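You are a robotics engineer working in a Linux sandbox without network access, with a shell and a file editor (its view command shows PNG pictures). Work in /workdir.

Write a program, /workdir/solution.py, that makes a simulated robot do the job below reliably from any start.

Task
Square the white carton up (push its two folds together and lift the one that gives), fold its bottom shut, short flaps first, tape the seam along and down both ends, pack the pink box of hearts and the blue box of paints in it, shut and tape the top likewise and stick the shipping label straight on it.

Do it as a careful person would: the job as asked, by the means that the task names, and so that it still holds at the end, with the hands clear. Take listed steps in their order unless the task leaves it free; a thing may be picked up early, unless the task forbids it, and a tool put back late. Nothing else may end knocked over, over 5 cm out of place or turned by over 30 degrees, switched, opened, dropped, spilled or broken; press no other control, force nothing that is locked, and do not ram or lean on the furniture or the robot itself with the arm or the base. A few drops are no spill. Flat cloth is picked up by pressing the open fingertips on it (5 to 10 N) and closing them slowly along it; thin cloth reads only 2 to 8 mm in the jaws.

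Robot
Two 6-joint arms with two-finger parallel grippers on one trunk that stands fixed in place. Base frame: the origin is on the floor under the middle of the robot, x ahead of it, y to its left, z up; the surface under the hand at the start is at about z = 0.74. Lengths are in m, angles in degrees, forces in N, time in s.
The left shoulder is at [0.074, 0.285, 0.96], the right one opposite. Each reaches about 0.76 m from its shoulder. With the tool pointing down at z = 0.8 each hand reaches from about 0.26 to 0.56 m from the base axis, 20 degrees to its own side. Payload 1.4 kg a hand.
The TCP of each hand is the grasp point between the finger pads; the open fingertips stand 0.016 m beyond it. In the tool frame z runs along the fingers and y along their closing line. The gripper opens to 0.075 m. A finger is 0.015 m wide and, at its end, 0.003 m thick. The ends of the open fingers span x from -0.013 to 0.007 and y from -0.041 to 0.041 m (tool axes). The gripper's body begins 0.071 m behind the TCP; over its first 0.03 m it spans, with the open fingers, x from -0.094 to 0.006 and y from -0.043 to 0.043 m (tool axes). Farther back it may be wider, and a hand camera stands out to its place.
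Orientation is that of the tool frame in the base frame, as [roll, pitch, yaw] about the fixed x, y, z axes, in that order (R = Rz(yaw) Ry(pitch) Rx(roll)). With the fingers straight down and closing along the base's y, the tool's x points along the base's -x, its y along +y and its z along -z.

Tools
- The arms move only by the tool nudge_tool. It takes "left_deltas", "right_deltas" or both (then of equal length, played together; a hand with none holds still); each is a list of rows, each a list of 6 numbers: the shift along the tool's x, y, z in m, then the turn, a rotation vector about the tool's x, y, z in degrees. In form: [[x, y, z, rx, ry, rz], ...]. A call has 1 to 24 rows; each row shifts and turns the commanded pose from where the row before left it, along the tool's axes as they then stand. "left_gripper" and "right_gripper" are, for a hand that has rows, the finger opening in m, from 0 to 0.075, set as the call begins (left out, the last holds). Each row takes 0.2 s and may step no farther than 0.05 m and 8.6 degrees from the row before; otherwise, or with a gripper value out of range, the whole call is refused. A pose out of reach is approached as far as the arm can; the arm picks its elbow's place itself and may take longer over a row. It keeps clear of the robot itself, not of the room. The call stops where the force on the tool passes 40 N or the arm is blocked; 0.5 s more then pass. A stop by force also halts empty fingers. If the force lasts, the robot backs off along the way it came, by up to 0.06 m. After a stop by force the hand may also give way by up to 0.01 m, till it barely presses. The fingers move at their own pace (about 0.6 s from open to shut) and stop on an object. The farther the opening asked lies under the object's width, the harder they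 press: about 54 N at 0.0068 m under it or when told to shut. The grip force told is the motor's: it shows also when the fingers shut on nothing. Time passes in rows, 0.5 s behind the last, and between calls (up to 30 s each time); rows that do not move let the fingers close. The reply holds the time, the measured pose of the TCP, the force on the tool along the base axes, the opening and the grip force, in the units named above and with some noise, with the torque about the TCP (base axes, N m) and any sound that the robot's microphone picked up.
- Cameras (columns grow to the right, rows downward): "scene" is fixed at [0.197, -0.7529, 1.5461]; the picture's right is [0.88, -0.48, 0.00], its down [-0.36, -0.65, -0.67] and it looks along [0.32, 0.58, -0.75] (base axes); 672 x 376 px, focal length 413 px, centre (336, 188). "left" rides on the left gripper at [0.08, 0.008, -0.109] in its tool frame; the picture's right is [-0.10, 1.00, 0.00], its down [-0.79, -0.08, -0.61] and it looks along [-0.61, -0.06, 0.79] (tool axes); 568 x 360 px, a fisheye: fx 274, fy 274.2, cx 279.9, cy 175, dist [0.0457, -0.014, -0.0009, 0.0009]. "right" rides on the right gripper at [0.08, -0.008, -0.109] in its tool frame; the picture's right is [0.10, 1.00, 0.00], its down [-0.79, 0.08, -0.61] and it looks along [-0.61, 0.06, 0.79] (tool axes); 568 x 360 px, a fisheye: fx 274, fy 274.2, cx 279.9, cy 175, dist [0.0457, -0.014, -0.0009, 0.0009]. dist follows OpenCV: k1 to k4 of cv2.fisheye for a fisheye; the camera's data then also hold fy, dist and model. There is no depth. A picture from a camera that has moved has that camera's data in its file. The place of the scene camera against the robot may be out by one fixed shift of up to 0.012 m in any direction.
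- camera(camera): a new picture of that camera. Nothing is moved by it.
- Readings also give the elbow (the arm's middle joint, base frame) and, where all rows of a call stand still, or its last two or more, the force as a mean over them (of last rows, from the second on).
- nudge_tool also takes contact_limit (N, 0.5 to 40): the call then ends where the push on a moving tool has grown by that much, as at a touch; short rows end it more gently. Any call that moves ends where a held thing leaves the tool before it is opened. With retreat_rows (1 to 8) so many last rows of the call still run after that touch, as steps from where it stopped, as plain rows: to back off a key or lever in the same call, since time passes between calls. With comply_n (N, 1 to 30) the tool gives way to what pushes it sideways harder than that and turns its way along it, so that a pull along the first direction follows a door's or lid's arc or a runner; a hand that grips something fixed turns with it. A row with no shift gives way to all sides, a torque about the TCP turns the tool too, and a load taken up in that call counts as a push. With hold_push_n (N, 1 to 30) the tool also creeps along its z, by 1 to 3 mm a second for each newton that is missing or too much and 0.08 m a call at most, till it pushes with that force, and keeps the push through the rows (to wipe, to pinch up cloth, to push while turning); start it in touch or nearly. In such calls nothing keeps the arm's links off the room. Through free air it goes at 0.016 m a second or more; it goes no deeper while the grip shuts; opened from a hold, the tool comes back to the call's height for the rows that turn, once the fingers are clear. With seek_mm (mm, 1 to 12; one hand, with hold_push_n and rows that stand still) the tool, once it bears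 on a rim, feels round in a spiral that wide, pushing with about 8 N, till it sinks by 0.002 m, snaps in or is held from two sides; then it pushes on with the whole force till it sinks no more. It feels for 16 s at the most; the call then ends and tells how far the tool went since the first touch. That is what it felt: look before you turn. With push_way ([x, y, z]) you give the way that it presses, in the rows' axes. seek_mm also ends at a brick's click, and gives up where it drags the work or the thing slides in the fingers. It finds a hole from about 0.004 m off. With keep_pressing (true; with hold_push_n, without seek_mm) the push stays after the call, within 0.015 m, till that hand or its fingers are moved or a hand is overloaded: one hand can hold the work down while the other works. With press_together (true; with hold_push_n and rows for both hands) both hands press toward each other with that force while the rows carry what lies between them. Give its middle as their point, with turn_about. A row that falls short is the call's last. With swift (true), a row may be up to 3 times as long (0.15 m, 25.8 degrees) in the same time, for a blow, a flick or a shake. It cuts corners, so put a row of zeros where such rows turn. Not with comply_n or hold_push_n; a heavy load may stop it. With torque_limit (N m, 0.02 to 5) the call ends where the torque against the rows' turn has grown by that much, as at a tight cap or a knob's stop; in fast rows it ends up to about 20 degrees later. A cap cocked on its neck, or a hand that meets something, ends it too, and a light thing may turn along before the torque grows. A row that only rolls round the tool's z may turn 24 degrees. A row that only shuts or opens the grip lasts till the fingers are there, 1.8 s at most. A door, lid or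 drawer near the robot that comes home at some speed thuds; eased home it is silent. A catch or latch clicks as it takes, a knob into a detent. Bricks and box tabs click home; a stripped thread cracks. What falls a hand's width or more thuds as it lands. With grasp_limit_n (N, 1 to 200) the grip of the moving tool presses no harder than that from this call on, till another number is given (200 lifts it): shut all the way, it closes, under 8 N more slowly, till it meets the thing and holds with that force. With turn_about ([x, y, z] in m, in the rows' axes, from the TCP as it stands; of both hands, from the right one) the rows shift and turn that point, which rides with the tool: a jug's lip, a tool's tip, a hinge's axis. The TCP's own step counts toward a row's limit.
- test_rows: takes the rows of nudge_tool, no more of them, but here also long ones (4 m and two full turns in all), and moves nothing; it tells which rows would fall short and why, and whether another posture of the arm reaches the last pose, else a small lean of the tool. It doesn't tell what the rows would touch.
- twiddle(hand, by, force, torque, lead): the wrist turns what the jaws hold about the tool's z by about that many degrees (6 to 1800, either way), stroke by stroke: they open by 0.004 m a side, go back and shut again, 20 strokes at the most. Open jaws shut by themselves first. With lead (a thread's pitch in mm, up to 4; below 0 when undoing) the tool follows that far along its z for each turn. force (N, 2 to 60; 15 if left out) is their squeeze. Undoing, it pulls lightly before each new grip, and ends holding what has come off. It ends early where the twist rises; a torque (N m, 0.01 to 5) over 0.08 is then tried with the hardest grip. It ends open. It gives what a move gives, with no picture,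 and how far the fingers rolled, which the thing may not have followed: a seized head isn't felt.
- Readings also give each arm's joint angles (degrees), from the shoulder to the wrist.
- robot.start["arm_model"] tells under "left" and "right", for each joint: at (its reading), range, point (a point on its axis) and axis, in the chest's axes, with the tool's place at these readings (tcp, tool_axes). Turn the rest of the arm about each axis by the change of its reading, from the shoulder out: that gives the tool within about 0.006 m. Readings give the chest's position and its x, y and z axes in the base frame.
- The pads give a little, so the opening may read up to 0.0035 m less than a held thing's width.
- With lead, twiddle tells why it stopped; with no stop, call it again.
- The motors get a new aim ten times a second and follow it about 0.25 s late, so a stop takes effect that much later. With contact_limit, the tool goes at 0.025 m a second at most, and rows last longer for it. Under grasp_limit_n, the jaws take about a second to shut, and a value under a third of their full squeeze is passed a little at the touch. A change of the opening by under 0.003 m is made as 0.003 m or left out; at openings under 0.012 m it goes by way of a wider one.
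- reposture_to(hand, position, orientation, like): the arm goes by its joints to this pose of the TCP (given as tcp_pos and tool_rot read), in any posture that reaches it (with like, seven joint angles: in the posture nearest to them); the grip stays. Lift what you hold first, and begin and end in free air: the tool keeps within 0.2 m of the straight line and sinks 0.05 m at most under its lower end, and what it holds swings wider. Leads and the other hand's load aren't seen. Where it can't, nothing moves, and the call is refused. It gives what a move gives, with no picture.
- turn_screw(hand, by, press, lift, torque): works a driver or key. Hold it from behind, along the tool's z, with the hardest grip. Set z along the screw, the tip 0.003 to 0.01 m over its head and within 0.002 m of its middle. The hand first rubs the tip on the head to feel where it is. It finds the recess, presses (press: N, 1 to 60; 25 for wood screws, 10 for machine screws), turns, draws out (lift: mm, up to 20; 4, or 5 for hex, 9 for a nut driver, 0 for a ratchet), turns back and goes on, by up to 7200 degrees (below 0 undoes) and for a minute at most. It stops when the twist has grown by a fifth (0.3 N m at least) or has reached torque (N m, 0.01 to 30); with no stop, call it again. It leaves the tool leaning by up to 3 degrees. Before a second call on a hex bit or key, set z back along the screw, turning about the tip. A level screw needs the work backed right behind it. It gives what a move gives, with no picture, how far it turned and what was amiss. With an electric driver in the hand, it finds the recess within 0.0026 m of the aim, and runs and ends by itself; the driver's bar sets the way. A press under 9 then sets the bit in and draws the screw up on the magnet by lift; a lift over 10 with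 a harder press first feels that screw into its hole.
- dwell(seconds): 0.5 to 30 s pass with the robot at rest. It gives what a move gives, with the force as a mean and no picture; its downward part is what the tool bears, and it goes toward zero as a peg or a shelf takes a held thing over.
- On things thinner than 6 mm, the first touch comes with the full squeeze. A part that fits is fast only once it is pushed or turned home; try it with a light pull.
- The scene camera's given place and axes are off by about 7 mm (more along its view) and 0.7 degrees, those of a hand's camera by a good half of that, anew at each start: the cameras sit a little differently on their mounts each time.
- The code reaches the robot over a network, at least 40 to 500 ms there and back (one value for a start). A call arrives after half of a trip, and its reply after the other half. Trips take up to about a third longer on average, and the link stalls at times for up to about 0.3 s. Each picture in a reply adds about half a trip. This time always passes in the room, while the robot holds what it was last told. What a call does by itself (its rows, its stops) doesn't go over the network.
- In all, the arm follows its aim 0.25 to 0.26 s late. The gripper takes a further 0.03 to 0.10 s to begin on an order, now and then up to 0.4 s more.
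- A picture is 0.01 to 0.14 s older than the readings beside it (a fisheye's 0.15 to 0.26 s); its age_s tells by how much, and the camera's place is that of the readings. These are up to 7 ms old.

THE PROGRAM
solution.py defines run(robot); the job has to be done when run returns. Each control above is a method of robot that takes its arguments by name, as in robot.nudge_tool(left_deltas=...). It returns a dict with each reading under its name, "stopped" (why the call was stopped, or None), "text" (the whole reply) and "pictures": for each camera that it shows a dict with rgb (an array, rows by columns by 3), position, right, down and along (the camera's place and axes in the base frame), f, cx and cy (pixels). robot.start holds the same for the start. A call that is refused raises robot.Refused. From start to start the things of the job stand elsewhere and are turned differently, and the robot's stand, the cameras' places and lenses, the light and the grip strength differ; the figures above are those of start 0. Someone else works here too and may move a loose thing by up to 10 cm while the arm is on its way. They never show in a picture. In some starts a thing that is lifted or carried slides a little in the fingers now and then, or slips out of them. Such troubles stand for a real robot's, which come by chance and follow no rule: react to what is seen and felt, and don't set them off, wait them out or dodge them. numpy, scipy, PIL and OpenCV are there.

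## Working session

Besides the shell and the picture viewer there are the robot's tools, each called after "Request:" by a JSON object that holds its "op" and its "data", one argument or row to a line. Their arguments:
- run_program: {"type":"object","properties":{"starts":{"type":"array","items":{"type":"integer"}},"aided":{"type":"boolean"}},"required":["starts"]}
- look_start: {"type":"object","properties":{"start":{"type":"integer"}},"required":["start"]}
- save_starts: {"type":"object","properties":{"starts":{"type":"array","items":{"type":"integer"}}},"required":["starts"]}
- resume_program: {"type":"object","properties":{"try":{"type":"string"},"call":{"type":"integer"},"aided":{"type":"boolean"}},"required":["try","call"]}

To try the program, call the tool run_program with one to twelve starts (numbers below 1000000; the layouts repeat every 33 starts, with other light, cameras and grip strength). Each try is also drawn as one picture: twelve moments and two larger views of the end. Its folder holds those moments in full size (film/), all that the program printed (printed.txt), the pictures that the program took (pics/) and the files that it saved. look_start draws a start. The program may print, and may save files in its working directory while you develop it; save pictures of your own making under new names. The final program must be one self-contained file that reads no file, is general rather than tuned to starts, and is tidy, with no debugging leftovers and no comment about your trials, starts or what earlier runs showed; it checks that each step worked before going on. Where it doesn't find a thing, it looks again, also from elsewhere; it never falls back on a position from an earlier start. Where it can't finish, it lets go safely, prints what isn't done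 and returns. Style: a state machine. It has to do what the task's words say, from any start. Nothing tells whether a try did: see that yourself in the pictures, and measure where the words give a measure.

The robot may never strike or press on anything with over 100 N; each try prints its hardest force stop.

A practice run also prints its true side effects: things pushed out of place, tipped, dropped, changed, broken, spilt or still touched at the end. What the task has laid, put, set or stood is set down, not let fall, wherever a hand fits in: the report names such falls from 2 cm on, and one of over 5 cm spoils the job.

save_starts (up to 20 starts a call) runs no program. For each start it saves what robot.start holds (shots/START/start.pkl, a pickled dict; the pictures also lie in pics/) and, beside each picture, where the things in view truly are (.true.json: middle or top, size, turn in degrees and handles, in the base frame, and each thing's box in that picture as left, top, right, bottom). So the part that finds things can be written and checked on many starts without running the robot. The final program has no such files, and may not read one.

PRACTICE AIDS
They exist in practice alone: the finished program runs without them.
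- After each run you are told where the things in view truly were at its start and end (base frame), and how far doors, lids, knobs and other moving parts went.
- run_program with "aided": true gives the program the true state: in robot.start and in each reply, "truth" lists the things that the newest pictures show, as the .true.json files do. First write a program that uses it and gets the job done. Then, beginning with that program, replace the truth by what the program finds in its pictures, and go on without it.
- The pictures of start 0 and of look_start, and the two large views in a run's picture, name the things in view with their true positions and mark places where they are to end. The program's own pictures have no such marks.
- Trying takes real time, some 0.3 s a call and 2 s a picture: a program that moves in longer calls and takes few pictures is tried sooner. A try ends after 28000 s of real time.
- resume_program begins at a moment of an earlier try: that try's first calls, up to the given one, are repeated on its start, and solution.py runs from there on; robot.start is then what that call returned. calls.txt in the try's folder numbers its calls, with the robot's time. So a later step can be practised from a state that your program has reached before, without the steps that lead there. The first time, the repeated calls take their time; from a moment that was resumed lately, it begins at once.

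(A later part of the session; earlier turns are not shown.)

```bash
cd /workdir; ls; wc -l src/*; cat build.sh; cat src/a_geometry.py
```

```text
__pycache__
a1.txt
a2.txt
body.py
build.sh
cam.py
ctl.py
dev.py
dry.py
ed.py
exp.py
fitbox.py
fr.pkl
freeba.py
geo.py
kin.py
lay.py
lg
lib.py
lp
mkposes.py
mkposes2.py
mont.py
offl.py
ov.py
pics
plan.py
poses.pkl
pr
prog.py
reach.py
runs
shots
solution.py
src
start0
steps.py
t1.py
t10.py
t2.py
t3.py
t4.py
t5.py
t6.py
t7.py
t8.py
t9.py
v
  209 src/a_geometry.py
  364 src/b_arms.py
  196 src/c_vision.py
  169 src/d_fitting.py
  116 src/e_things.py
   47 src/z_job.py
 1101 total
#!/bin/bash
cd /workdir && cat src/[a-z]_*.py > prog.py && python3 -c "import prog"
"""Square up, fold, tape, pack and label a carton with a two-armed robot.

The program is a state machine (class Job). Lengths are in m, angles in degrees, forces in N,
all in the robot's base frame unless a name says otherwise.
"""
from dataclasses import dataclass, field, replace
from itertools import combinations, product

import cv2
import numpy as np
from scipy.spatial.transform import Rotation


class Setback(Exception):
    """A step did not give the result that it should."""


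# ---------------------------------------------------------------- geometry

X, Y, Z = np.eye(3)
ZERO = np.zeros(3)
LEVEL = X + Y
TABLE = 0.74


def vec(*values):
    return np.array(values, float)


def norm(v):
    return np.linalg.norm(v, axis=-1)


def unit(v):
    return v / np.maximum(norm(v), 1e-12)[..., None]


def sin(angle):
    return np.sin(np.radians(angle))


def cos(angle):
    return np.cos(np.radians(angle))


def wrap(angle, period=360):
    return (angle + period / 2) % period - period / 2


def heading(angle):
    return vec(cos(angle), sin(angle), 0)


def azimuth(v):
    return np.degrees(np.arctan2(v[1], v[0]))


def at_height(p, z):
    return vec(p[0], p[1], z)


def turn(axis, angle=1.0):
    """The rotation by the rotation vector axis * angle."""
    return Rotation.from_rotvec(axis * angle, degrees=True).as_matrix()


def turn_between(a, b):
    """The rotation vector from orientation a to b, in a's axes."""
    return Rotation.from_matrix(a.T @ b).as_rotvec(degrees=True)


def frame(z, x):
    z = unit(z)
    x = unit(x - z * (x @ z))
    return np.column_stack([x, np.cross(z, x), z])


def tool(bearing, tilt, roll=0.0):
    """A hand whose fingers point down, raised by tilt toward bearing and rolled about themselves."""
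    return turn(Z, bearing) @ turn(Y, 180 - tilt) @ turn(Z, roll)


@dataclass
class Block:
    """An upright box: its middle, its size and the bearing of its first side."""
    middle: np.ndarray
    size: np.ndarray
    bearing: float = 0.0

    def distance(self, points):
        local = np.abs((points - self.middle) @ turn(Z, self.bearing)) - self.size / 2
        return norm(np.maximum(local, 0)) + np.minimum(local.max(-1), 0)

    def corners(self):
        signs = np.array(list(product((-0.5, 0.5), repeat=3)))
        return self.middle + (signs * self.size) @ turn(Z, self.bearing).T


def beads(start, end, radius, count):
    """A row of spheres (x, y, z, radius)."""
    return np.c_[np.linspace(start, end, count), np.full(count, radius)]


def placed(spheres, p, R):
    """Spheres given in the frame (p, R), in the base frame; p and R may be stacks."""
    middles = spheres[..., :3] @ np.swapaxes(R, -1, -2) + p[..., None, :]
    return np.concatenate([middles, np.broadcast_to(spheres[..., 3:], middles[..., :1].shape)], -1)


# ---------------------------------------------------------------- kinematics

SIDES = {'left': 1, 'right': -1}
LOWER = vec(-148, -88, 2, -88, 2, -118)
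UPPER = vec(173, 118, 175, 88, 178, 118)
UPPER_ARM, FOREARM, ELBOW_STEP, WRIST_LINK = 0.264, 0.245, 0.06, 0.074
WRIST_TO_TCP = vec(0.044, 0, 0.1663)
TIP = vec(-0.003, 0, 0.016)
OPEN = 0.075
ROBOT_BODY = [Block(vec(-0.05, 0, 0.7), vec(0.4, 0.9, 0.3)), Block(vec(-0.045, 0, 1.3), vec(0.08, 0.08, 1))]


def shoulder(side):
    return vec(0.06, 0.3 * side, 0.96)


def linkage(side, q):
    """Joint points, joint axes, TCP and tool orientation for joint angles q (or a stack of them)."""
    q1, q2, q3, q4, q5, q6 = np.moveaxis(np.asarray(q, float)[..., None], -2, 0)
    out = cos(q1) * X - side * sin(q1) * Y
    across, up = np.cross(Z, out), np.broadcast_to(Z, out.shape)

    def pitched(angle):
        return cos(angle) * out - sin(angle) * up, sin(angle) * out + cos(angle) * up

    fore, fore_up = pitched(q2 + q3 - 90)
    link, link_up = pitched(q2 + q3 + q4 - 90)
    yaw, roll = side * (q5 - 90), -side * q6
    z, y = cos(yaw) * link + sin(yaw) * across, cos(yaw) * across - sin(yaw) * link
    R = np.stack([sin(roll) * y - cos(roll) * link_up, cos(roll) * y + sin(roll) * link_up, z], -1)
    base = shoulder(side) + 0.02 * out
    elbow = base + UPPER_ARM * pitched(q2)[1]
    knuckle = elbow + FOREARM * fore + ELBOW_STEP * fore_up
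    wrist = knuckle + WRIST_LINK * link
    points = np.stack([base - 0.02 * out, base, elbow, knuckle, wrist, wrist], -2)
    axes = np.stack([-side * up, across, across, across, side * link_up, -side * z], -2)
    return points, axes, wrist + R @ WRIST_TO_TCP, R


def forward(side, q):
    return linkage(side, q)[2:]


def inverse(side, p, R):
    """Joint angles for a TCP pose, and how many degrees they are inside their range (below 0: outside)."""
    wrist = p - R @ WRIST_TO_TCP - shoulder(side)
    bearing = azimuth(wrist)
    out, across = heading(bearing), heading(bearing + 90)
    x, y, z = R.T
    pitch = wrap(np.degrees(np.arctan2(-z[2], z @ out)) - 90) + 90
    yaw = np.degrees(np.arcsin(np.clip(z @ across, -1, 1)))
    roll = np.degrees(np.arctan2(x @ across, y @ across))
    ahead, above = wrist @ out - 0.02 - WRIST_LINK * cos(pitch), wrist[2] + WRIST_LINK * sin(pitch)
    span, fore = np.hypot(ahead, above), np.hypot(FOREARM, ELBOW_STEP)
    bend = np.arccos(np.clip((span ** 2 - UPPER_ARM ** 2 - fore ** 2) / (2 * UPPER_ARM * fore), -1, 1))
    q2 = np.degrees(np.arctan2(ahead, above) - np.arctan2(fore * np.sin(bend), UPPER_ARM + fore * np.cos(bend)))
    q3 = np.degrees(bend + np.arctan2(ELBOW_STEP, FOREARM))
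    q = vec(-side * bearing, q2, q3, pitch - q2 - q3 + 90, 90 + side * yaw, -side * roll)
    return q, min((q - LOWER).min(), (UPPER - q).min(), 500 * (UPPER_ARM + fore - span))


def jacobian(side, q, point):
    """Shift of a point on the hand and turn of the hand, for a radian of each joint."""
    points, axes = linkage(side, q)[:2]
    return np.vstack([np.cross(axes, point - points).T, axes.T])


def hand_spheres(gap):
    parts = [beads((-0.044, 0, -0.11), (-0.044, 0, -0.17), 0.036, 3),
             beads((-0.004, -0.036, -0.074), (-0.004, 0.036, -0.074), 0.015, 4),
             beads((0.01, 0, -0.125), (0.07, 0, -0.12), 0.008, 4), [(0.087, 0, -0.118, 0.02)]]
    for sign in (1, -1):
        y = sign * gap / 2
        parts += [beads((0, y + sign * 0.002, 0.010), (0, y + sign * 0.005, -0.026), 0.008, 5),
                  beads((-0.001, y + sign * 0.008, -0.041), (-0.001, y + sign * 0.012, -0.057), 0.013, 2),
                  beads((-0.012, y + sign * 0.003, -0.002), (-0.065, y + sign * 0.008, -0.06), 0.008, 7),
                  beads((-0.016, y + sign * 0.007, -0.03), (-0.03, y + sign * 0.01, -0.056), 0.013, 3),
                  beads((-0.016, sign * 0.026, -0.09), (-0.076, sign * 0.026, -0.086), 0.021, 3)]
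    return np.vstack(parts)


def arm_spheres(side, q, hand):
    """Spheres that cover an arm, with those of the hand given in the tool frame."""
    points, axes, p, R = linkage(side, q)
    _, base, elbow, knuckle, wrist, _ = np.moveaxis(points, -2, 0)
    back = side * axes[..., 4, :]
    links = [(base, elbow, 0.04, 6), (elbow, knuckle, 0.038, 7),
             (knuckle + 0.03 * back, wrist + 0.065 * back, 0.036, 3), (wrist, wrist, 0.036, 1)]
    parts = []
    for start, end, radius, count in links:
        middles = np.linspace(start, end, count, axis=-2)
        parts.append(np.concatenate([middles, np.full_like(middles[..., :1], radius)], -1))
    return np.concatenate(parts + [placed(hand, p, R)], -2)


def sphere_gap(a, b):
    """The least gap between two sets of spheres; either may be a stack."""
    square = ((a[..., :3] ** 2).sum(-1)[..., :, None] + (b[..., :3] ** 2).sum(-1)[..., None, :]
              - 2 * a[..., :3] @ np.swapaxes(b[..., :3], -1, -2))
    return (np.sqrt(np.maximum(square, 0)) - a[..., :, None, 3] - b[..., None, :, 3]).min((-1, -2))
```

```bash
cd /workdir; cat src/b_arms.py
```

```text
# ---------------------------------------------------------------- arms

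STIFFNESS = np.radians([80, 80, 80, 10, 10, 10])  # N m a degree
FLEX = vec(0.04, 0.04, 0.04, 0.6, 0.6, 0.6)  # degrees a N m that the motors' readings miss
FRICTION = vec(0.3, 0.7, 1.0, 0.9, 0.55, 0.58)  # degrees
TRIM_LIMIT = vec(3, 4.5, 4, 14, 12, 12)
HAND_WEIGHT, HAND_CENTRE = 9.5, vec(-0.04, 0, -0.11)
ARM_GUARD = 0.02
ELBOW_ROOM = 0.035


class Slipped(Setback):
    """What a hand carried has left it."""


@dataclass
class Aim:
    """The tool point `at` is to be at p, with the tool turned R, pushing with `force`.

    Along the direction `soft` the place is left to what the tool touches.
    """
    p: np.ndarray
    R: np.ndarray
    at: np.ndarray = field(default_factory=TIP.copy)
    force: np.ndarray = field(default_factory=ZERO.copy)
    soft: np.ndarray = None

    @property
    def tcp(self):
        return self.p - self.R @ self.at

    def by(self, shift):
        return replace(self, p=self.p + shift)

    def back(self, distance):
        return self.by(-distance * self.R[:, 2])

    def pushing(self, force, soft=None):
        return replace(self, force=force, soft=soft)


@dataclass
class Load:
    """What a hand carries, in the tool frame."""
    weight: float
    centre: np.ndarray
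    spheres: np.ndarray


class Arm:
    """One arm: where it truly is, and which commands bring its soft joints to an aim."""

    def __init__(self, name, start):
        self.name, self.side = name, SIDES[name]
        self.offset, self.trim, self.sense = np.zeros((3, 6))
        self.base = ZERO, np.eye(3)
        self.friction = FRICTION.copy()
        self.load = self.aim = None
        self.adrift = False
        self.read(start)
        self.command, self.aim = self.reading, self.here()
        picture, (p, R) = start['pictures'][name], self.reading
        self.given_mount = R.T @ (picture['position'] - p), R.T @ camera_axes(picture)
        self.mount = self.given_mount

    def read(self, reply):
        turned = Rotation.from_euler('xyz', reply[self.name + '_tool_rot'], degrees=True)
        self.reading = np.array(reply[self.name + '_tcp_pos']), turned.as_matrix()
        self.gap = reply[self.name + '_finger_gap']
        self.locate()

    def locate(self):
        self.q = self.true_angles(inverse(self.side, *self.reading)[0])
        self.p, self.R = self.pose(self.q)

    def pose(self, q):
        p, R = forward(self.side, q)
        return self.base[0] + p @ self.base[1].T, self.base[1] @ R

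    def solve(self, aim):
        return inverse(self.side, (aim.tcp - self.base[0]) @ self.base[1], self.base[1].T @ aim.R)

    def true_angles(self, read):
        q = read + self.offset
        return q - FLEX * (self.hand_torque(q) + self.work_torque(q, self.aim))

    def torque(self, q, at, force):
        p, R = forward(self.side, q)
        return force @ jacobian(self.side, q, p + R @ at)[:3]

    def hand_torque(self, q):
        return self.torque(q, HAND_CENTRE, HAND_WEIGHT * Z)

    def work_torque(self, q, aim):
        carrying = self.torque(q, self.load.centre, self.load.weight * Z) if self.load else 0
        return carrying + (self.torque(q, aim.at, aim.force) if aim else 0)

    def point(self, at=TIP):
        return self.p + self.R @ at

    def here(self, at=TIP):
        return Aim(self.point(at), self.R, at)

    def posture(self, q):
        return Aim(*self.pose(q), ZERO)

    def angles(self, aim):
        return self.solve(aim)[0]

    def margin(self, *aims):
        """How many degrees the joints stay inside their range at these aims."""
        least = []
        for aim in aims:
            q, margin = self.solve(aim)
            least.append(min(margin + 4, (q - self.offset - LOWER).min(), (UPPER + self.offset - q).min()))
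        return min(least)

    def spheres(self, q=None):
        hand = hand_spheres(self.gap)
        hand = np.vstack([hand, self.load.spheres]) if self.load else hand
        return placed(arm_spheres(self.side, self.q if q is None else q, hand), *self.base)

    def yielded(self, aim, lead=0.0):
        if aim.soft is None:
            return aim
        ahead = (self.point(aim.at) - aim.p) @ aim.soft + lead * np.sign(aim.force @ aim.soft)
        return aim.by(aim.soft * np.clip(ahead, -0.02, 0.02))

    def between(self, a, b, share, by_joints):
        if by_joints:
            p, R = self.pose(self.angles(a) * (1 - share) + self.angles(b) * share)
            p = p + R @ b.at
        else:
            p, R = (a.tcp + a.R @ b.at) * (1 - share) + b.p * share, a.R @ turn(turn_between(a.R, b.R), share)
        return Aim(p, R, b.at, a.force * (1 - share) + b.force * share)

    def commands(self, aims):
        """Joint commands for a way, with an allowance for sag and for friction."""
        resting, self.sense = self.q, np.zeros(6)
        commands = [inverse(self.side, *self.command)[0]]
        for aim in aims:
            q, margin = self.solve(aim)
            if margin < -4:
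                raise Setback(f'the {self.name} hand cannot reach {aim.p.round(2)}')
            moves = np.abs(q - resting) > 0.12
            self.sense, resting = np.where(moves, np.sign(q - resting), self.sense), np.where(moves, q, resting)
            work = self.work_torque(q, aim)
            q = q - self.offset + FLEX * (work + self.hand_torque(q)) + work / STIFFNESS
            commands.append(np.clip(q + self.trim + self.friction * self.sense, LOWER + 1 + vec(0, 0, 15, 0, 0, 0),
                                    UPPER - 1))
        return commands


def stride(a, b, step, angle):
    """How many rows it takes from pose a to pose b."""
    return max(1, int(np.ceil(max(norm(b[0] - a[0]) / step, norm(turn_between(a[1], b[1])) / angle))))


class Rig:
    """Both arms and the cameras."""

    def __init__(self, robot):
        self.robot = robot
        self.arms = {name: Arm(name, robot.start) for name in SIDES}
        self.left, self.right = self.arms.values()
        self.scene_pose = None
        self.obstacles = {'table': Block(vec(0.7, 0, TABLE - 0.1), vec(1.2, 3, 0.2))}
        self.heard = ''
        self.random = np.random.default_rng(0)

    def other(self, arm):
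        return self.left if arm is self.right else self.right

    def call(self, control, **arguments):
        try:
            reply = getattr(self.robot, control)(**arguments)
        except self.robot.Refused as refusal:
            raise Setback(f'{control} was refused: {refusal}')
        for arm in self.arms.values():
            arm.read(reply)
        self.heard += ''.join(line for line in reply['text'].splitlines() if line.startswith('heard'))
        return reply

    def send(self, poses, jaws, **options):
        """Plays commanded poses as rows; tells why they were stopped, if they were."""
        for first in range(0, len(next(iter(poses.values()))), 24):
            arguments = {name + '_gripper': float(np.clip(gap, 0, OPEN)) for name, gap in jaws.items()}
            for name, way in poses.items():
                way = [self.arms[name].command] + way[first:first + 24]
                arguments[name + '_deltas'] = [[*map(float, R.T @ (p2 - p)), *map(float, turn_between(R, R2))]
                                               for (p, R), (p2, R2) in zip(way, way[1:])]
            reply = self.call('nudge_tool', **arguments, **options)
            short = [arm for name, arm in self.arms.items() if f'{name} hand out of reach' in reply['text']]
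            for name, way in poses.items():
                self.arms[name].command = way[first:first + 24][-1]
            for arm in self.arms.values() if reply['stopped'] else short:
                arm.command, arm.adrift = arm.reading, arm.adrift or not reply['stopped']
            if reply['stopped'] or short:
                return reply['stopped'] or 'a hand fell short of its way'
        return None

    def way_points(self, legs, step, angle, by_joints):
        """Aims at even steps along the legs, equally many for each hand."""
        points = {name: [] for name in legs}
        last = {name: self.arms[name].yielded(self.arms[name].aim) for name in legs}
        for k in range(max(map(len, legs.values()))):
            goal = {name: self.arms[name].yielded(way[min(k, len(way) - 1)], 0.002) for name, way in legs.items()}
            count = max(stride((last[name].tcp, last[name].R), (aim.tcp, aim.R), step, angle)
                        for name, aim in goal.items())
            for name, aim in goal.items():
                points[name] += [self.arms[name].between(last[name], aim, (i + 1) / count, by_joints)
                                 for i in range(count)]
            last = goal
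        return points

    def poses(self, points, still):
        commands = {name: self.arms[name].commands(aims) for name, aims in points.items()}
        poses = {name: [] for name in points}
        for k in range(len(next(iter(points.values())))):
            count = max(stride(forward(SIDES[name], way[k]), forward(SIDES[name], way[k + 1]), 0.044, 7.8)
                        for name, way in commands.items())
            count = max(count, *(int(np.abs(way[k + 1] - way[k]).max() / 10) + 1 for way in commands.values()))
            for name, way in commands.items():
                poses[name] += zip(*forward(SIDES[name], np.linspace(way[k], way[k + 1], count + 1)[1:]))
        return {name: way + way[-1:] * still for name, way in poses.items()}

    def move(self, left=None, right=None, times=1, gain=0.7, step=0.03, angle=6, still=2, free=False,
             by_joints=False, jaws=None, retries=2):
        """Takes each hand through its aims, then trims its commands by `gain` of what is missing.

        A free move starts untrimmed. `times` repeats the last aim.
        """
        legs = {name: way if isinstance(way, list) else [way] for name, way in zip(SIDES, (left, right)) if way}
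        arms = [self.arms[name] for name in legs]
        for _ in range(times):
            points = self.way_points(legs, step, angle, by_joints)
            before = {arm.name: arm.q for arm in arms}
            for arm in arms:
                arm.trim = arm.trim * (not free)
            poses = self.poses(points, still)
            for arm in arms:
                legs[arm.name] = legs[arm.name][-1:]
                arm.aim = legs[arm.name][0]
            stopped = self.send(poses, jaws or {})
            if stopped:
                return self.after_stop(stopped, retries, gain=gain, step=step, jaws=jaws)
            for arm in arms:
                missing = arm.angles(arm.yielded(arm.aim)) - arm.q
                if not free:
                    arm.trim = np.clip(arm.trim + gain * missing, -TRIM_LIMIT, TRIM_LIMIT)
                elif still >= 3 and not arm.load:
                    lag = np.clip(missing * arm.sense, -0.6, 0.6) * (np.abs(arm.q - before[arm.name]) > 1.5)
                    arm.friction = np.clip(arm.friction + 0.25 * lag, 0.4 * FRICTION, 1.8 * FRICTION)

    def after_stop(self, reason, retries, **options):
        """A stop drops both hands' commands. Card that springs out of empty jaws is no reason to end a move."""
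        goals = {name: arm.aim for name, arm in self.arms.items()}
        for arm in self.arms.values():
            arm.aim = arm.here(arm.aim.at)
        if 'held thing' in reason:
            for arm in self.arms.values():
                if arm.load and f'{arm.name} hand' in reason:
                    arm.load = None
                    raise Slipped(f'the {arm.name} hand lost what it held')
            if retries:
                return self.move(**goals, **options, retries=retries - 1)
        for arm in self.arms.values():
            arm.trim = np.zeros(6)
        raise Setback(reason)

    def grip(self, limit=200, **gaps):
        stopped = self.send({name: [self.arms[name].command] for name in gaps}, gaps, grasp_limit_n=limit)
        if stopped:
            self.after_stop(stopped, 0)

    def anchor(self, arm):
        """Makes the commanded pose known again after a row fell short."""
        p, R = arm.reading
        self.call('reposture_to', hand=arm.name, position=p.tolist(),
                  orientation=Rotation.from_matrix(R).as_euler('xyz', degrees=True).tolist())
        arm.command, arm.adrift, arm.aim = (p, R), False, arm.here()

    def clearance(self, arm, q, other, ignore=()):
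        spheres = arm.spheres(q)
        gaps = [sphere_gap(spheres, other) - ARM_GUARD]
        lower = spheres[..., 6:, :]
        for block in ROBOT_BODY + [block for name, block in self.obstacles.items() if name not in ignore]:
            gaps.append((block.distance(lower[..., :3]) - lower[..., 3]).min(-1))
        return np.min(gaps, 0)

    def route(self, arm, goal, other, ignore):
        """Postures that lead round the obstacles to the goal, and how far the way cuts into them."""
        def judge(vias):
            ends = np.broadcast_to([arm.q, goal], (len(vias), 2, 6))
            corners = np.concatenate([ends[:, :1], vias, ends[:, 1:]], 1)
            way = np.linspace(corners[:, :-1], corners[:, 1:], 8, endpoint=False, axis=2).reshape(len(vias), -1, 6)
            gaps, tcp = self.clearance(arm, way, other, ignore), forward(arm.side, way)[0]
            wanted = np.minimum(ELBOW_ROOM, (at_ends + 0.25 * norm(tcp[:, :, None] - end_points)).min(-1) - 0.004)
            lack = np.maximum(wanted - gaps, 0).max(1)
            return lack, lack * 100 + np.abs(np.diff(corners, axis=1)).max(2).sum(1) / 400

        at_ends = self.clearance(arm, np.array([arm.q, goal]), other, ignore)
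        end_points = forward(arm.side, np.array([arm.q, goal]))[0]
        best, spread = np.linspace(arm.q, goal, 4)[1:3], np.full((2, 6), 22.0)
        lack = judge(best[None])[0][0]
        if lack == 0:
            return [], 0
        for _ in range(7):
            noise = self.random.normal(size=(60, 2, 6)) + self.random.normal(size=(60, 1, 6))
            vias = np.clip(best + 0.7 * spread * noise, LOWER + vec(90, 45, 35, 10, 15, 10), UPPER - 10)
            vias[0] = best
            lacks, costs = judge(vias)
            elite = np.argsort(costs)[:8]
            best, lack, spread = vias[elite[0]], lacks[elite[0]], 0.5 * spread + 0.5 * vias[elite].std(0)
        return [arm.posture(q) for q in best], lack

    def travel(self, left=None, right=None, jaws=None, ignore=()):
        """Takes the hands through free air, round the known things and each other."""
        goals = {name: aim for name, aim in zip(SIDES, (left, right)) if aim}
        options = dict(free=True, by_joints=True, step=0.045, angle=8, still=3)
        for name in goals:
            if self.arms[name].adrift:
                self.anchor(self.arms[name])
        ends = {name: self.arms[name].angles(aim) for name, aim in goals.items()}
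        if len(goals) == 2:
            ways = [np.linspace(arm.q, ends[name], 16) for name, arm in self.arms.items()]
            gaps = np.minimum(self.clearance(self.left, ways[0], self.right.spheres(ways[1]), ignore),
                              self.clearance(self.right, ways[1], self.left.spheres(ways[0]), ignore))
            if gaps.min() >= min(ELBOW_ROOM, gaps[0], gaps[-1]) - 0.002:
                return self.move(**goals, jaws=jaws, **options)

        def blocked(name):
            arm = self.arms[name]
            return -sphere_gap(arm.spheres(ends[name]), self.other(arm).spheres())

        for name in sorted(goals, key=blocked):
            arm = self.arms[name]
            vias, lack = self.route(arm, ends[name], self.other(arm).spheres(), ignore)
            if lack > ELBOW_ROOM:
                raise Setback(f'the {name} hand has no free way')
            self.move(**{name: vias + [goals[name]]}, jaws={name: jaws[name]} if name in (jaws or {}) else None,
                      **options)

    def look(self, camera):
        picture = self.robot.camera(camera=camera)['pictures'][camera]
        view = View(camera, picture, np.vstack([arm.spheres() for arm in self.arms.values()]))
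        if camera in self.arms:
            arm = self.arms[camera]
            R = view.axes @ arm.given_mount[1].T
            view.read = inverse(arm.side, view.position - R @ arm.given_mount[0], R)[0]
        self.place(view)
        return view

    def place(self, view):
        """Gives a view its calibrated pose."""
        if view.camera in self.arms:
            arm = self.arms[view.camera]
            view.q = arm.true_angles(view.read)
            p, R = arm.pose(view.q)
            view.position, view.axes = p + R @ arm.mount[0], R @ arm.mount[1]
        elif self.scene_pose:
            view.position, view.axes = self.scene_pose
```

```bash
cd /workdir; cat src/c_vision.py src/d_fitting.py
```

```text
# ---------------------------------------------------------------- pictures and calibration

def camera_axes(picture):
    return frame(vec(*picture['along']), vec(*picture['right']))


class View:
    """A picture, its camera, and the spheres of the arms that may hide things in it."""

    def __init__(self, camera, picture, arms):
        self.camera, self.rgb, self.arms = camera, np.ascontiguousarray(picture['rgb']), arms
        self.position, self.axes = vec(*picture['position']), camera_axes(picture)
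        self.focal = vec(picture['f'], picture.get('fy', picture['f']))
        self.centre = vec(picture['cx'], picture['cy'])
        self.lens = np.r_[picture['dist'][::-1], 1] if picture.get('model') == 'fisheye' else None
        self.size = vec(*self.rgb.shape[1::-1])
        self.read = self.q = None
        self.free = self.free_pixels()

    def project(self, points):
        local = (points - self.position) @ self.axes
        if self.lens is None:
            return self.centre + self.focal * local[..., :2] / np.maximum(local[..., 2:], 1e-3)
        radius = np.maximum(norm(local[..., :2]), 1e-9)
        angle = np.minimum(np.arctan2(radius, local[..., 2]), 1.5)
        return self.centre + self.focal * local[..., :2] * (angle * np.polyval(self.lens, angle ** 2) / radius)[..., None]

    def local_rays(self, pixels):
        flat = (pixels - self.centre) / self.focal
        if self.lens is None:
            return unit(np.concatenate([flat, np.ones_like(flat[..., :1])], -1))
        radius = angle = norm(flat)[..., None]
        for _ in range(6):
            angle = radius / np.polyval(self.lens, angle ** 2)
        return np.concatenate([unit(flat) * np.sin(angle), np.cos(angle)], -1)

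    def on_plane(self, pixels, z):
        rays = self.local_rays(pixels) @ self.axes.T
        return self.position + rays * (z - self.position[2]) / np.minimum(rays[..., 2:], -1e-3)

    def free_pixels(self):
        """A mask of the pixels that show neither the arms nor the rim of the lens."""
        width, height = self.size.astype(int)
        pixels = np.stack(np.meshgrid(np.arange(1.5, width, 4), np.arange(1.5, height, 4)), -1)
        rays = self.local_rays(pixels)
        middles = (self.arms[:, :3] - self.position) @ self.axes
        apart = norm(middles) > 0.045
        middles, radii = middles[apart], self.arms[apart, 3] + 0.002 + 0.006 * (norm(middles[apart]) > 0.25)
        along = rays @ middles.T
        hidden = ((along > 0) & (norm(middles) ** 2 - along ** 2 < radii ** 2)).any(-1)
        if self.lens is not None:
            hidden |= rays[..., 2] < cos(60)
        return cv2.resize((~hidden).astype(np.uint8), (width, height), interpolation=cv2.INTER_NEAREST)

    def sample(self, image, pixels):
        """Values of an image of this view at pixels of any shape; 0 outside of it."""
        flat = pixels.reshape(-1, 2).astype(np.float32)
        padded = np.pad(flat, ((0, -len(flat) % 256), (0, 0))).reshape(-1, 256, 2)
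        values = cv2.remap(image, padded, None, cv2.INTER_LINEAR).reshape(-1, *image.shape[2:])
        return values[:len(flat)].reshape(*pixels.shape[:-1], *image.shape[2:])

    def shows(self, points):
        return self.sample(self.free, self.project(points)) > 0


def table_grid(z, step):
    return np.stack([*np.meshgrid(np.arange(0.1, 0.9, step), np.arange(-0.8, 0.6, step)), ], -1) @ [X, Y] + z * Z


def features(view):
    """Pixels and descriptors of marks, found in the picture as it is and as seen from straight above."""
    sift = cv2.SIFT_create(900, contrastThreshold=0.012, enable_precise_upscale=True)
    grey = cv2.cvtColor(view.rgb, cv2.COLOR_RGB2GRAY)
    wood = cv2.blur(likeness(view, 'wood'), (9, 9))
    grid = table_grid(TABLE, 0.0015)[::-1]
    pixels, distance = view.project(grid), norm(grid - view.position)
    sharp = distance ** 2 < 0.004 * view.focal[0] * (view.position[2] - TABLE)
    found = []
    for image, mask, lookup in ((grey, view.free, None),
                                (view.sample(grey, pixels), view.sample(view.free, pixels) * sharp, pixels)):
        keys, descriptors = sift.detectAndCompute(image, cv2.erode(mask.astype(np.uint8), np.ones((7, 7))))
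        if len(keys) < 2:
            found.append(None)
            continue
        spots = np.float32([key.pt for key in keys])
        if lookup is not None:
            spots = cv2.remap(np.float32(lookup), spots[None], None, cv2.INTER_LINEAR)[0]
        found.append((view.local_rays(spots), np.sqrt(descriptors / descriptors.sum(1, keepdims=True)),
                      view.sample(wood, spots) > 0.7))
    return found


def matched_rays(views):
    """For each mark seen in two views: their numbers, the two rays in the cameras' axes, and whether it is wood."""
    marks, matches = [features(view) for view in views], []
    for i, j in combinations(range(len(views)), 2):
        for first, second in zip(marks[i], marks[j]):
            if not first or not second or norm(views[i].position - views[j].position) < 0.04:
                continue
            unlike = 1 - first[1] @ second[1].T
            best, (least, runner_up) = unlike.argmin(1), np.partition(unlike, 1, axis=1)[:, :2].T
            good = (unlike.argmin(0)[best] == np.arange(len(best))) & (least < 0.55 * runner_up) & (least < 0.1)
            matches.append(np.c_[np.tile([i, j], (len(best), 1)), first[0], second[0][best],
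                                 first[2] & second[2][best]][good])
    matches = np.vstack(matches)
    return matches[:, :2].astype(int), matches[:, 2:8].reshape(-1, 2, 3), matches[:, 8] > 0


def ray_misses(origins, rays):
    """The angle by which two rays miss each other, and how it changes as either camera shifts and turns."""
    (a, b), base = rays, origins[1] - origins[0]
    across_a, across_b, normal = np.cross(base, a), np.cross(base, b), np.cross(a, b)
    scale = np.hypot(norm(across_a), norm(across_b))[:, None]
    miss = (normal * base).sum(1, keepdims=True) / scale
    by_shift = normal / scale - miss * (np.cross(a, across_a) + np.cross(b, across_b)) / scale ** 2
    return miss[:, 0], np.array([np.c_[-by_shift, np.cross(across_b, a) / scale],
                                 np.c_[by_shift, np.cross(b, across_a) / scale]])


def table_misses(origins, rays):
    """Likewise the angle by which two rays meet above or below the table."""
    steep = np.minimum(rays[..., 2:], -0.05)
    depths = (TABLE - origins[..., 2:]) / steep
    hits, along = origins + depths * rays, unit((rays[0] / steep[0] - rays[1] / steep[1]) * LEVEL)
    by_shift = along - Z * (rays * along).sum(-1, keepdims=True) / steep
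    slopes = np.concatenate([by_shift, depths * np.cross(rays, by_shift)], -1)
    scale = np.hypot(*norm(slopes[..., 3:]))
    return ((hits[0] - hits[1]) * along).sum(1) / scale, slopes * vec(1, -1)[:, None, None] / scale[:, None]


# What is unknown of an arm: six joint offsets, the shift and turn of its camera, and those of its base.
ARM_DOUBT = vec(1.2, 0.6, 0.6, 3, 3, 3, 0.004, 0.004, 0.004, 0.4, 0.4, 0.4, 0.008, 0.003, 0.003, 0.25, 0.8, 0.05)
SCENE_DOUBT, VIEW_DOUBT = np.repeat([0.01, 0.7], 3), np.repeat([0.0004, 0.08], 3)


def apply_calibration(rig, views, given_scene, state):
    """Poses the arms and views as a state says; gives the change of each view's pose by each of its numbers."""
    rig.scene_pose = given_scene[0] + state[36:39], turn(state[39:42]) @ given_scene[1]
    for arm, part in zip(rig.arms.values(), state[:36].reshape(2, 18)):
        arm.offset = part[:6].copy()
        arm.mount = arm.given_mount[0] + part[6:9], turn(part[9:12]) @ arm.given_mount[1]
        arm.base = part[12:15] + shoulder(arm.side) - turn(part[15:]) @ shoulder(arm.side), turn(part[15:])
    chain, plain = np.zeros((len(views), 6, len(state))), np.diag(np.repeat([1, np.radians(1)], 3))
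    for k, view in enumerate(views):
        rig.place(view)
        if view.camera == 'scene':
            chain[k, :, 36:42] = plain
        else:
            side, first = SIDES[view.camera], 18 * (view.camera == 'right')
            by_base = plain.copy()
            by_base[:3, 3:] = np.radians(np.cross(np.eye(3), view.position - shoulder(side))).T
            chain[k, :, first:first + 18] = np.c_[np.radians(jacobian(side, view.q, view.position)),
                                                  np.kron(np.eye(2), forward(side, view.q)[1]) @ plain, by_base]
        own = slice(42 + 6 * k, 48 + 6 * k)
        chain[k, :, own] = plain
        view.position, view.axes = view.position + state[own][:3], turn(state[own][3:]) @ view.axes
    return chain.reshape(-1, len(state))


def calibrate(rig, views):
    """Finds the arms' errors and the cameras' true poses by making all rays to the same marks meet.

    Marks in the wood are held to the table's plane. Gives the marks as points in space.
    """
    pairs, local, wood = matched_rays(views)
    scene = next(view for view in views if view.camera == 'scene')
    given_scene, rows = (scene.position, scene.axes), np.arange(len(pairs))
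    doubt = np.r_[ARM_DOUBT, ARM_DOUBT, SCENE_DOUBT, np.tile(VIEW_DOUBT, len(views))]
    state = np.zeros(len(doubt))
    for tolerance in [*np.geomspace(0.05, 0.0015, 16), *[0.0015] * 4]:
        chain = apply_calibration(rig, views, given_scene, state)
        origins = np.array([view.position for view in views])[pairs.T]
        rays = np.einsum('nkij,nkj->kni', np.array([view.axes for view in views])[pairs], local)
        apart, off_table = ray_misses(origins, rays), table_misses(origins, rays)
        curvature, gradient = np.diag(doubt ** -2), state / doubt ** 2
        for (miss, by_pose), share in ((apart, 1), (off_table, wood / (1 + (apart[0] / tolerance) ** 2))):
            weight = 0.5 * share / tolerance / (1 + (miss / tolerance) ** 2)
            slopes = np.zeros((len(pairs), len(views), 6))
            slopes[rows, pairs.T] = by_pose * weight[:, None]
            slopes = slopes.reshape(len(pairs), -1)
            curvature += chain.T @ (slopes.T @ slopes) @ chain
            gradient += chain.T @ (slopes.T @ (miss * weight))
        state -= np.linalg.solve(curvature, gradient)
    good = np.abs(apart[0]) < 0.002
    support = np.bincount(pairs[good].ravel(), minlength=len(views))
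    for camera in ('left', 'right', 'scene'):
        if np.median([n for n, view in zip(support, views) if view.camera == camera]) < 40:
            raise Setback(f'the {camera} camera could not be calibrated')
    for arm in rig.arms.values():
        arm.locate()
        arm.aim = arm.here()
    normal = np.cross(*rays)
    depth = (np.cross(origins[1] - origins[0], rays[1]) * normal).sum(1) / np.maximum(norm(normal) ** 2, 1e-9)
    return (origins[0] + depth[:, None] * rays[0])[good & (norm(normal) > 0.2) & (depth > 0.05)]


# ---------------------------------------------------------------- fitting shapes to pictures

# For each colour, a mix of red, green and blue that is higher on the thing than round it.
CONTRAST = {'white': (-0.6, 0, 1.2), 'red': (0.6, -1.2, 0.6), 'blue': (-0.6, 0, 0.6), 'dark': (-0.5, -0.3, 0)}


def likeness(view, colour):
    """How much each pixel looks like a colour, from 0 to 1."""
    red, green, blue = np.moveaxis(cv2.GaussianBlur(view.rgb.astype(np.float32), (0, 0), 0.7) + 6, -1, 0)
    warm, cool = np.log(red / green), np.log(blue / green)

    def over(value, limit, width):
        return np.clip((value - limit) / width + 0.5, 0, 1)

    grey = over(0.15, np.maximum(np.abs(warm), np.abs(cool)), 0.08) * over(0.2, warm - cool, 0.1)
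    rosy = over(warm + cool, 0.22, 0.15) * over(warm, 0.1, 0.1) * over(red, 60, 20)
    sky = over(cool - warm, 0.5, 0.2) * over(blue, 60, 20)
    return {'white': grey * over(green, 95, 30), 'red': rosy, 'blue': sky,
            'dark': over(100, np.maximum(red, green), 30) * over(0.3, np.abs(warm - cool), 0.2),
            'wood': over(warm - cool, 0.24, 0.1) * over(-0.1, cool, 0.08) * over(warm, 0.03, 0.06),
            'tape': over(warm - cool, 0.6, 0.2) * over(-0.2, cool, 0.1)}[colour]


def fused(views, image, points):
    """The mean of an image of each view at points, over the views that show them, and the weight of that mean."""
    total, weight = np.zeros((2, *points.shape[:-1]), np.float32)
    for view in views:
        pixels = view.project(points)
        shown = view.sample(view.free, pixels) * np.float32(unit(view.position - points)[..., 2] ** 2)
        total += shown * view.sample(image(view), pixels)
        weight += shown
    return total / np.maximum(weight, 1e-3), weight


def search(views, layers, reach, allowed, bearings=range(0, 180, 5)):
    """The place (x, y, bearing) on the table where all layers of a pattern show best.

    A layer is a colour, a height, and a function that tells where (along, across) the colour is to be (above 0)
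    and not to be (below 0).
    """
    step = 0.003
    grid, rim = table_grid(0, step), int(reach / step)
    rows, columns = np.nonzero(allowed(grid))
    grid = grid[max(rows.min() - rim, 0):rows.max() + rim, max(columns.min() - rim, 0):columns.max() + rim]
    barred = ~allowed(grid)
    seen = [fused(views, lambda view: likeness(view, colour), grid + z * Z) for colour, z, _ in layers]
    offsets = step * np.arange(-rim, rim + 1)
    patch, best = np.stack(np.meshgrid(offsets, offsets), -1), (-np.inf, None)
    for bearing in bearings:
        along, across = np.moveaxis(patch @ turn(Z, bearing)[:2, :2], -1, 0)
        score = 1
        for (share, weight), (_, _, pattern) in zip(seen, layers):
            sign = np.sign(np.float32(pattern(along, across)))
            kernel = sign / np.float32(np.where(sign > 0, (sign > 0).sum(), max((sign < 0).sum(), 1)))
            image = 0.3 + (share - 0.3) * np.minimum(weight * 5, 1)
            score = score * np.maximum(cv2.filter2D(image, -1, kernel), 0)
        score[barred] = -1
        if score.max() > best[0]:
            best = score.max(), vec(*grid.reshape(-1, 3)[score.argmax(), :2], bearing)
    return best[1]


def within(along, across, length, width):
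    return (np.abs(along) < length / 2) & (np.abs(across) < width / 2)


def rectangle(length, width, rim=0.016):
    return lambda along, across: (2.0 * within(along, across, length, width)
                                  - within(along, across, length + 2 * rim, width + 2 * rim))


def box_faces(low, high):
    corners = np.array(list(product(*zip(low, high))), float)
    return corners[[[0, 1, 3, 2], [4, 5, 7, 6], [0, 1, 5, 4], [2, 3, 7, 6], [0, 2, 6, 4], [1, 3, 7, 5]]]


def disc_faces(middle, radius):
    rim = middle + radius * np.array([heading(angle) for angle in range(0, 390, 15)])
    return np.array([[middle, *rim[k:k + 3]] for k in range(0, 24, 2)])


def posed(faces, place):
    return faces @ turn(Z, place[2]).T + at_height(place, 0)


def meets(faces, origin, rays):
    """How far along each ray the first of some four-cornered faces is met."""
    sides = np.roll(faces, -1, 1) - faces
    normals = unit(np.cross(faces[:, 2] - faces[:, 0], faces[:, 3] - faces[:, 1]))
    inward = np.cross(normals[:, None], sides)
    with np.errstate(divide='ignore', invalid='ignore'):
        depth = ((faces[:, 0] - origin) * normals).sum(1) / (rays @ normals.T)
        depths_inside = ((origin - faces) * inward).sum(-1) + depth[..., None] * np.einsum('nc,fkc->nfk', rays, inward)
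    return np.where((depths_inside >= -1e-9).all(-1) & (depth > 0), depth, np.inf).min(1)


def edge_points(faces, counts):
    edge = np.repeat(np.arange(len(counts)), counts)
    share = (np.arange(len(edge)) - np.repeat(np.cumsum(counts) - counts, counts) + 0.5) / counts[edge]
    starts, ends = faces.reshape(-1, 3)[edge], np.roll(faces, -1, 1).reshape(-1, 3)[edge]
    return starts + (ends - starts) * share[:, None], unit(ends - starts)


def outline_evidence(shape, state, spread, views, colour, reach):
    """Across each point of a shape's outline: how strong an edge shows, and how the state moves the point."""
    faces = shape(state)
    counts = np.ceil(norm(np.roll(faces, -1, 1) - faces).ravel() / 0.008).astype(int)
    points, tangents = edge_points(faces, counts)
    moved = np.array([(edge_points(shape(state + 0.01 * change), counts)[0] - points) * 100
                      for change in np.diag(spread)])
    offsets = np.linspace(-reach, reach, 49)
    strengths, slopes = [], []
    for view in views:
        rays = points - view.position
        inward = unit(np.cross(rays, tangents))
        ahead, behind = (np.isfinite(meets(faces, view.position, unit(rays + side * inward)))
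                         for side in (0.0015, -0.0015))
        inward[behind] *= -1
        use = (ahead != behind) & view.shows(points) & view.shows(points - 0.004 * inward)
        if not use.any():
            continue
        span = np.maximum(reach / 20, 1.2 * norm(rays[use]) / view.focal[0])[:, None]
        image = cv2.GaussianBlur(view.rgb @ np.float32(CONTRAST[colour]), (0, 0), 0.7)
        inner, outer = (view.project(points[use, None] + inward[use, None] * (offsets + side * span)[..., None])
                        for side in (1, -1))
        rise = np.maximum(view.sample(image, inner) - view.sample(image, outer) - 3, 0)
        rise *= view.sample(view.free, inner) * view.sample(view.free, outer)
        strengths.append(rise / (rise + 20))
        slopes.append((moved[:, use] * inward[use]).sum(-1).T)
    if not strengths:
        return np.zeros((0, len(offsets)), np.float32), np.zeros((0, len(state)))
    return np.float32(np.vstack(strengths)), np.vstack(slopes)


@dataclass
class Fit:
    """A shape's state, the share of its outline that shows there, and the doubt that is left in each number."""
    state: np.ndarray
    support: float
    doubt: np.ndarray


def fit(shape, guess, spread, views, colour):
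    """Moves a shape, a function from a state to faces, until its outline lies on the pictures' edges."""
    random = np.random.default_rng(0)
    state, spread = vec(*guess), vec(*spread)
    for reach in (0.036, 0.018, 0.008, 0.005):
        strength, slopes = outline_evidence(shape, state, spread, views, colour, reach)
        if len(strength) < 12:
            return Fit(state, 0.0, spread)
        smooth = cv2.GaussianBlur(strength, (0, 1), 2.0 if reach > 0.01 else 3.0)
        rows, steps = np.arange(len(smooth)), slopes * 24 / reach
        covariance = np.linalg.inv(steps.T @ steps / len(steps) / 8 ** 2 + np.eye(len(state)))
        change = np.zeros(len(state))
        for _ in range(9):
            tries = random.multivariate_normal(change, covariance, 300, method='eigh')
            tries[0] = change
            places = np.clip(24 + tries @ steps.T, 0, 47.99)
            cells, part = places.astype(int), places % 1
            score = (smooth[rows, cells] * (1 - part) + smooth[rows, cells + 1] * part).sum(1)
            score -= 0.5 * norm(tries + (state - guess) / spread) ** 2
            elite = tries[np.argsort(-score)[:25]]
            change, covariance = elite[:5].mean(0), 0.25 * covariance + 0.75 * np.atleast_2d(np.cov(elite.T))
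        state = state + change * spread
    found = cv2.dilate(strength, np.ones((1, 15)))[rows, np.clip(24 + steps @ change, 0, 48).astype(int)] > 0.35
    information = slopes[found].T @ slopes[found] / 0.004 ** 2 + np.eye(len(state))
    return Fit(state, found.mean(), spread * np.sqrt(np.diag(np.linalg.inv(information))))
```

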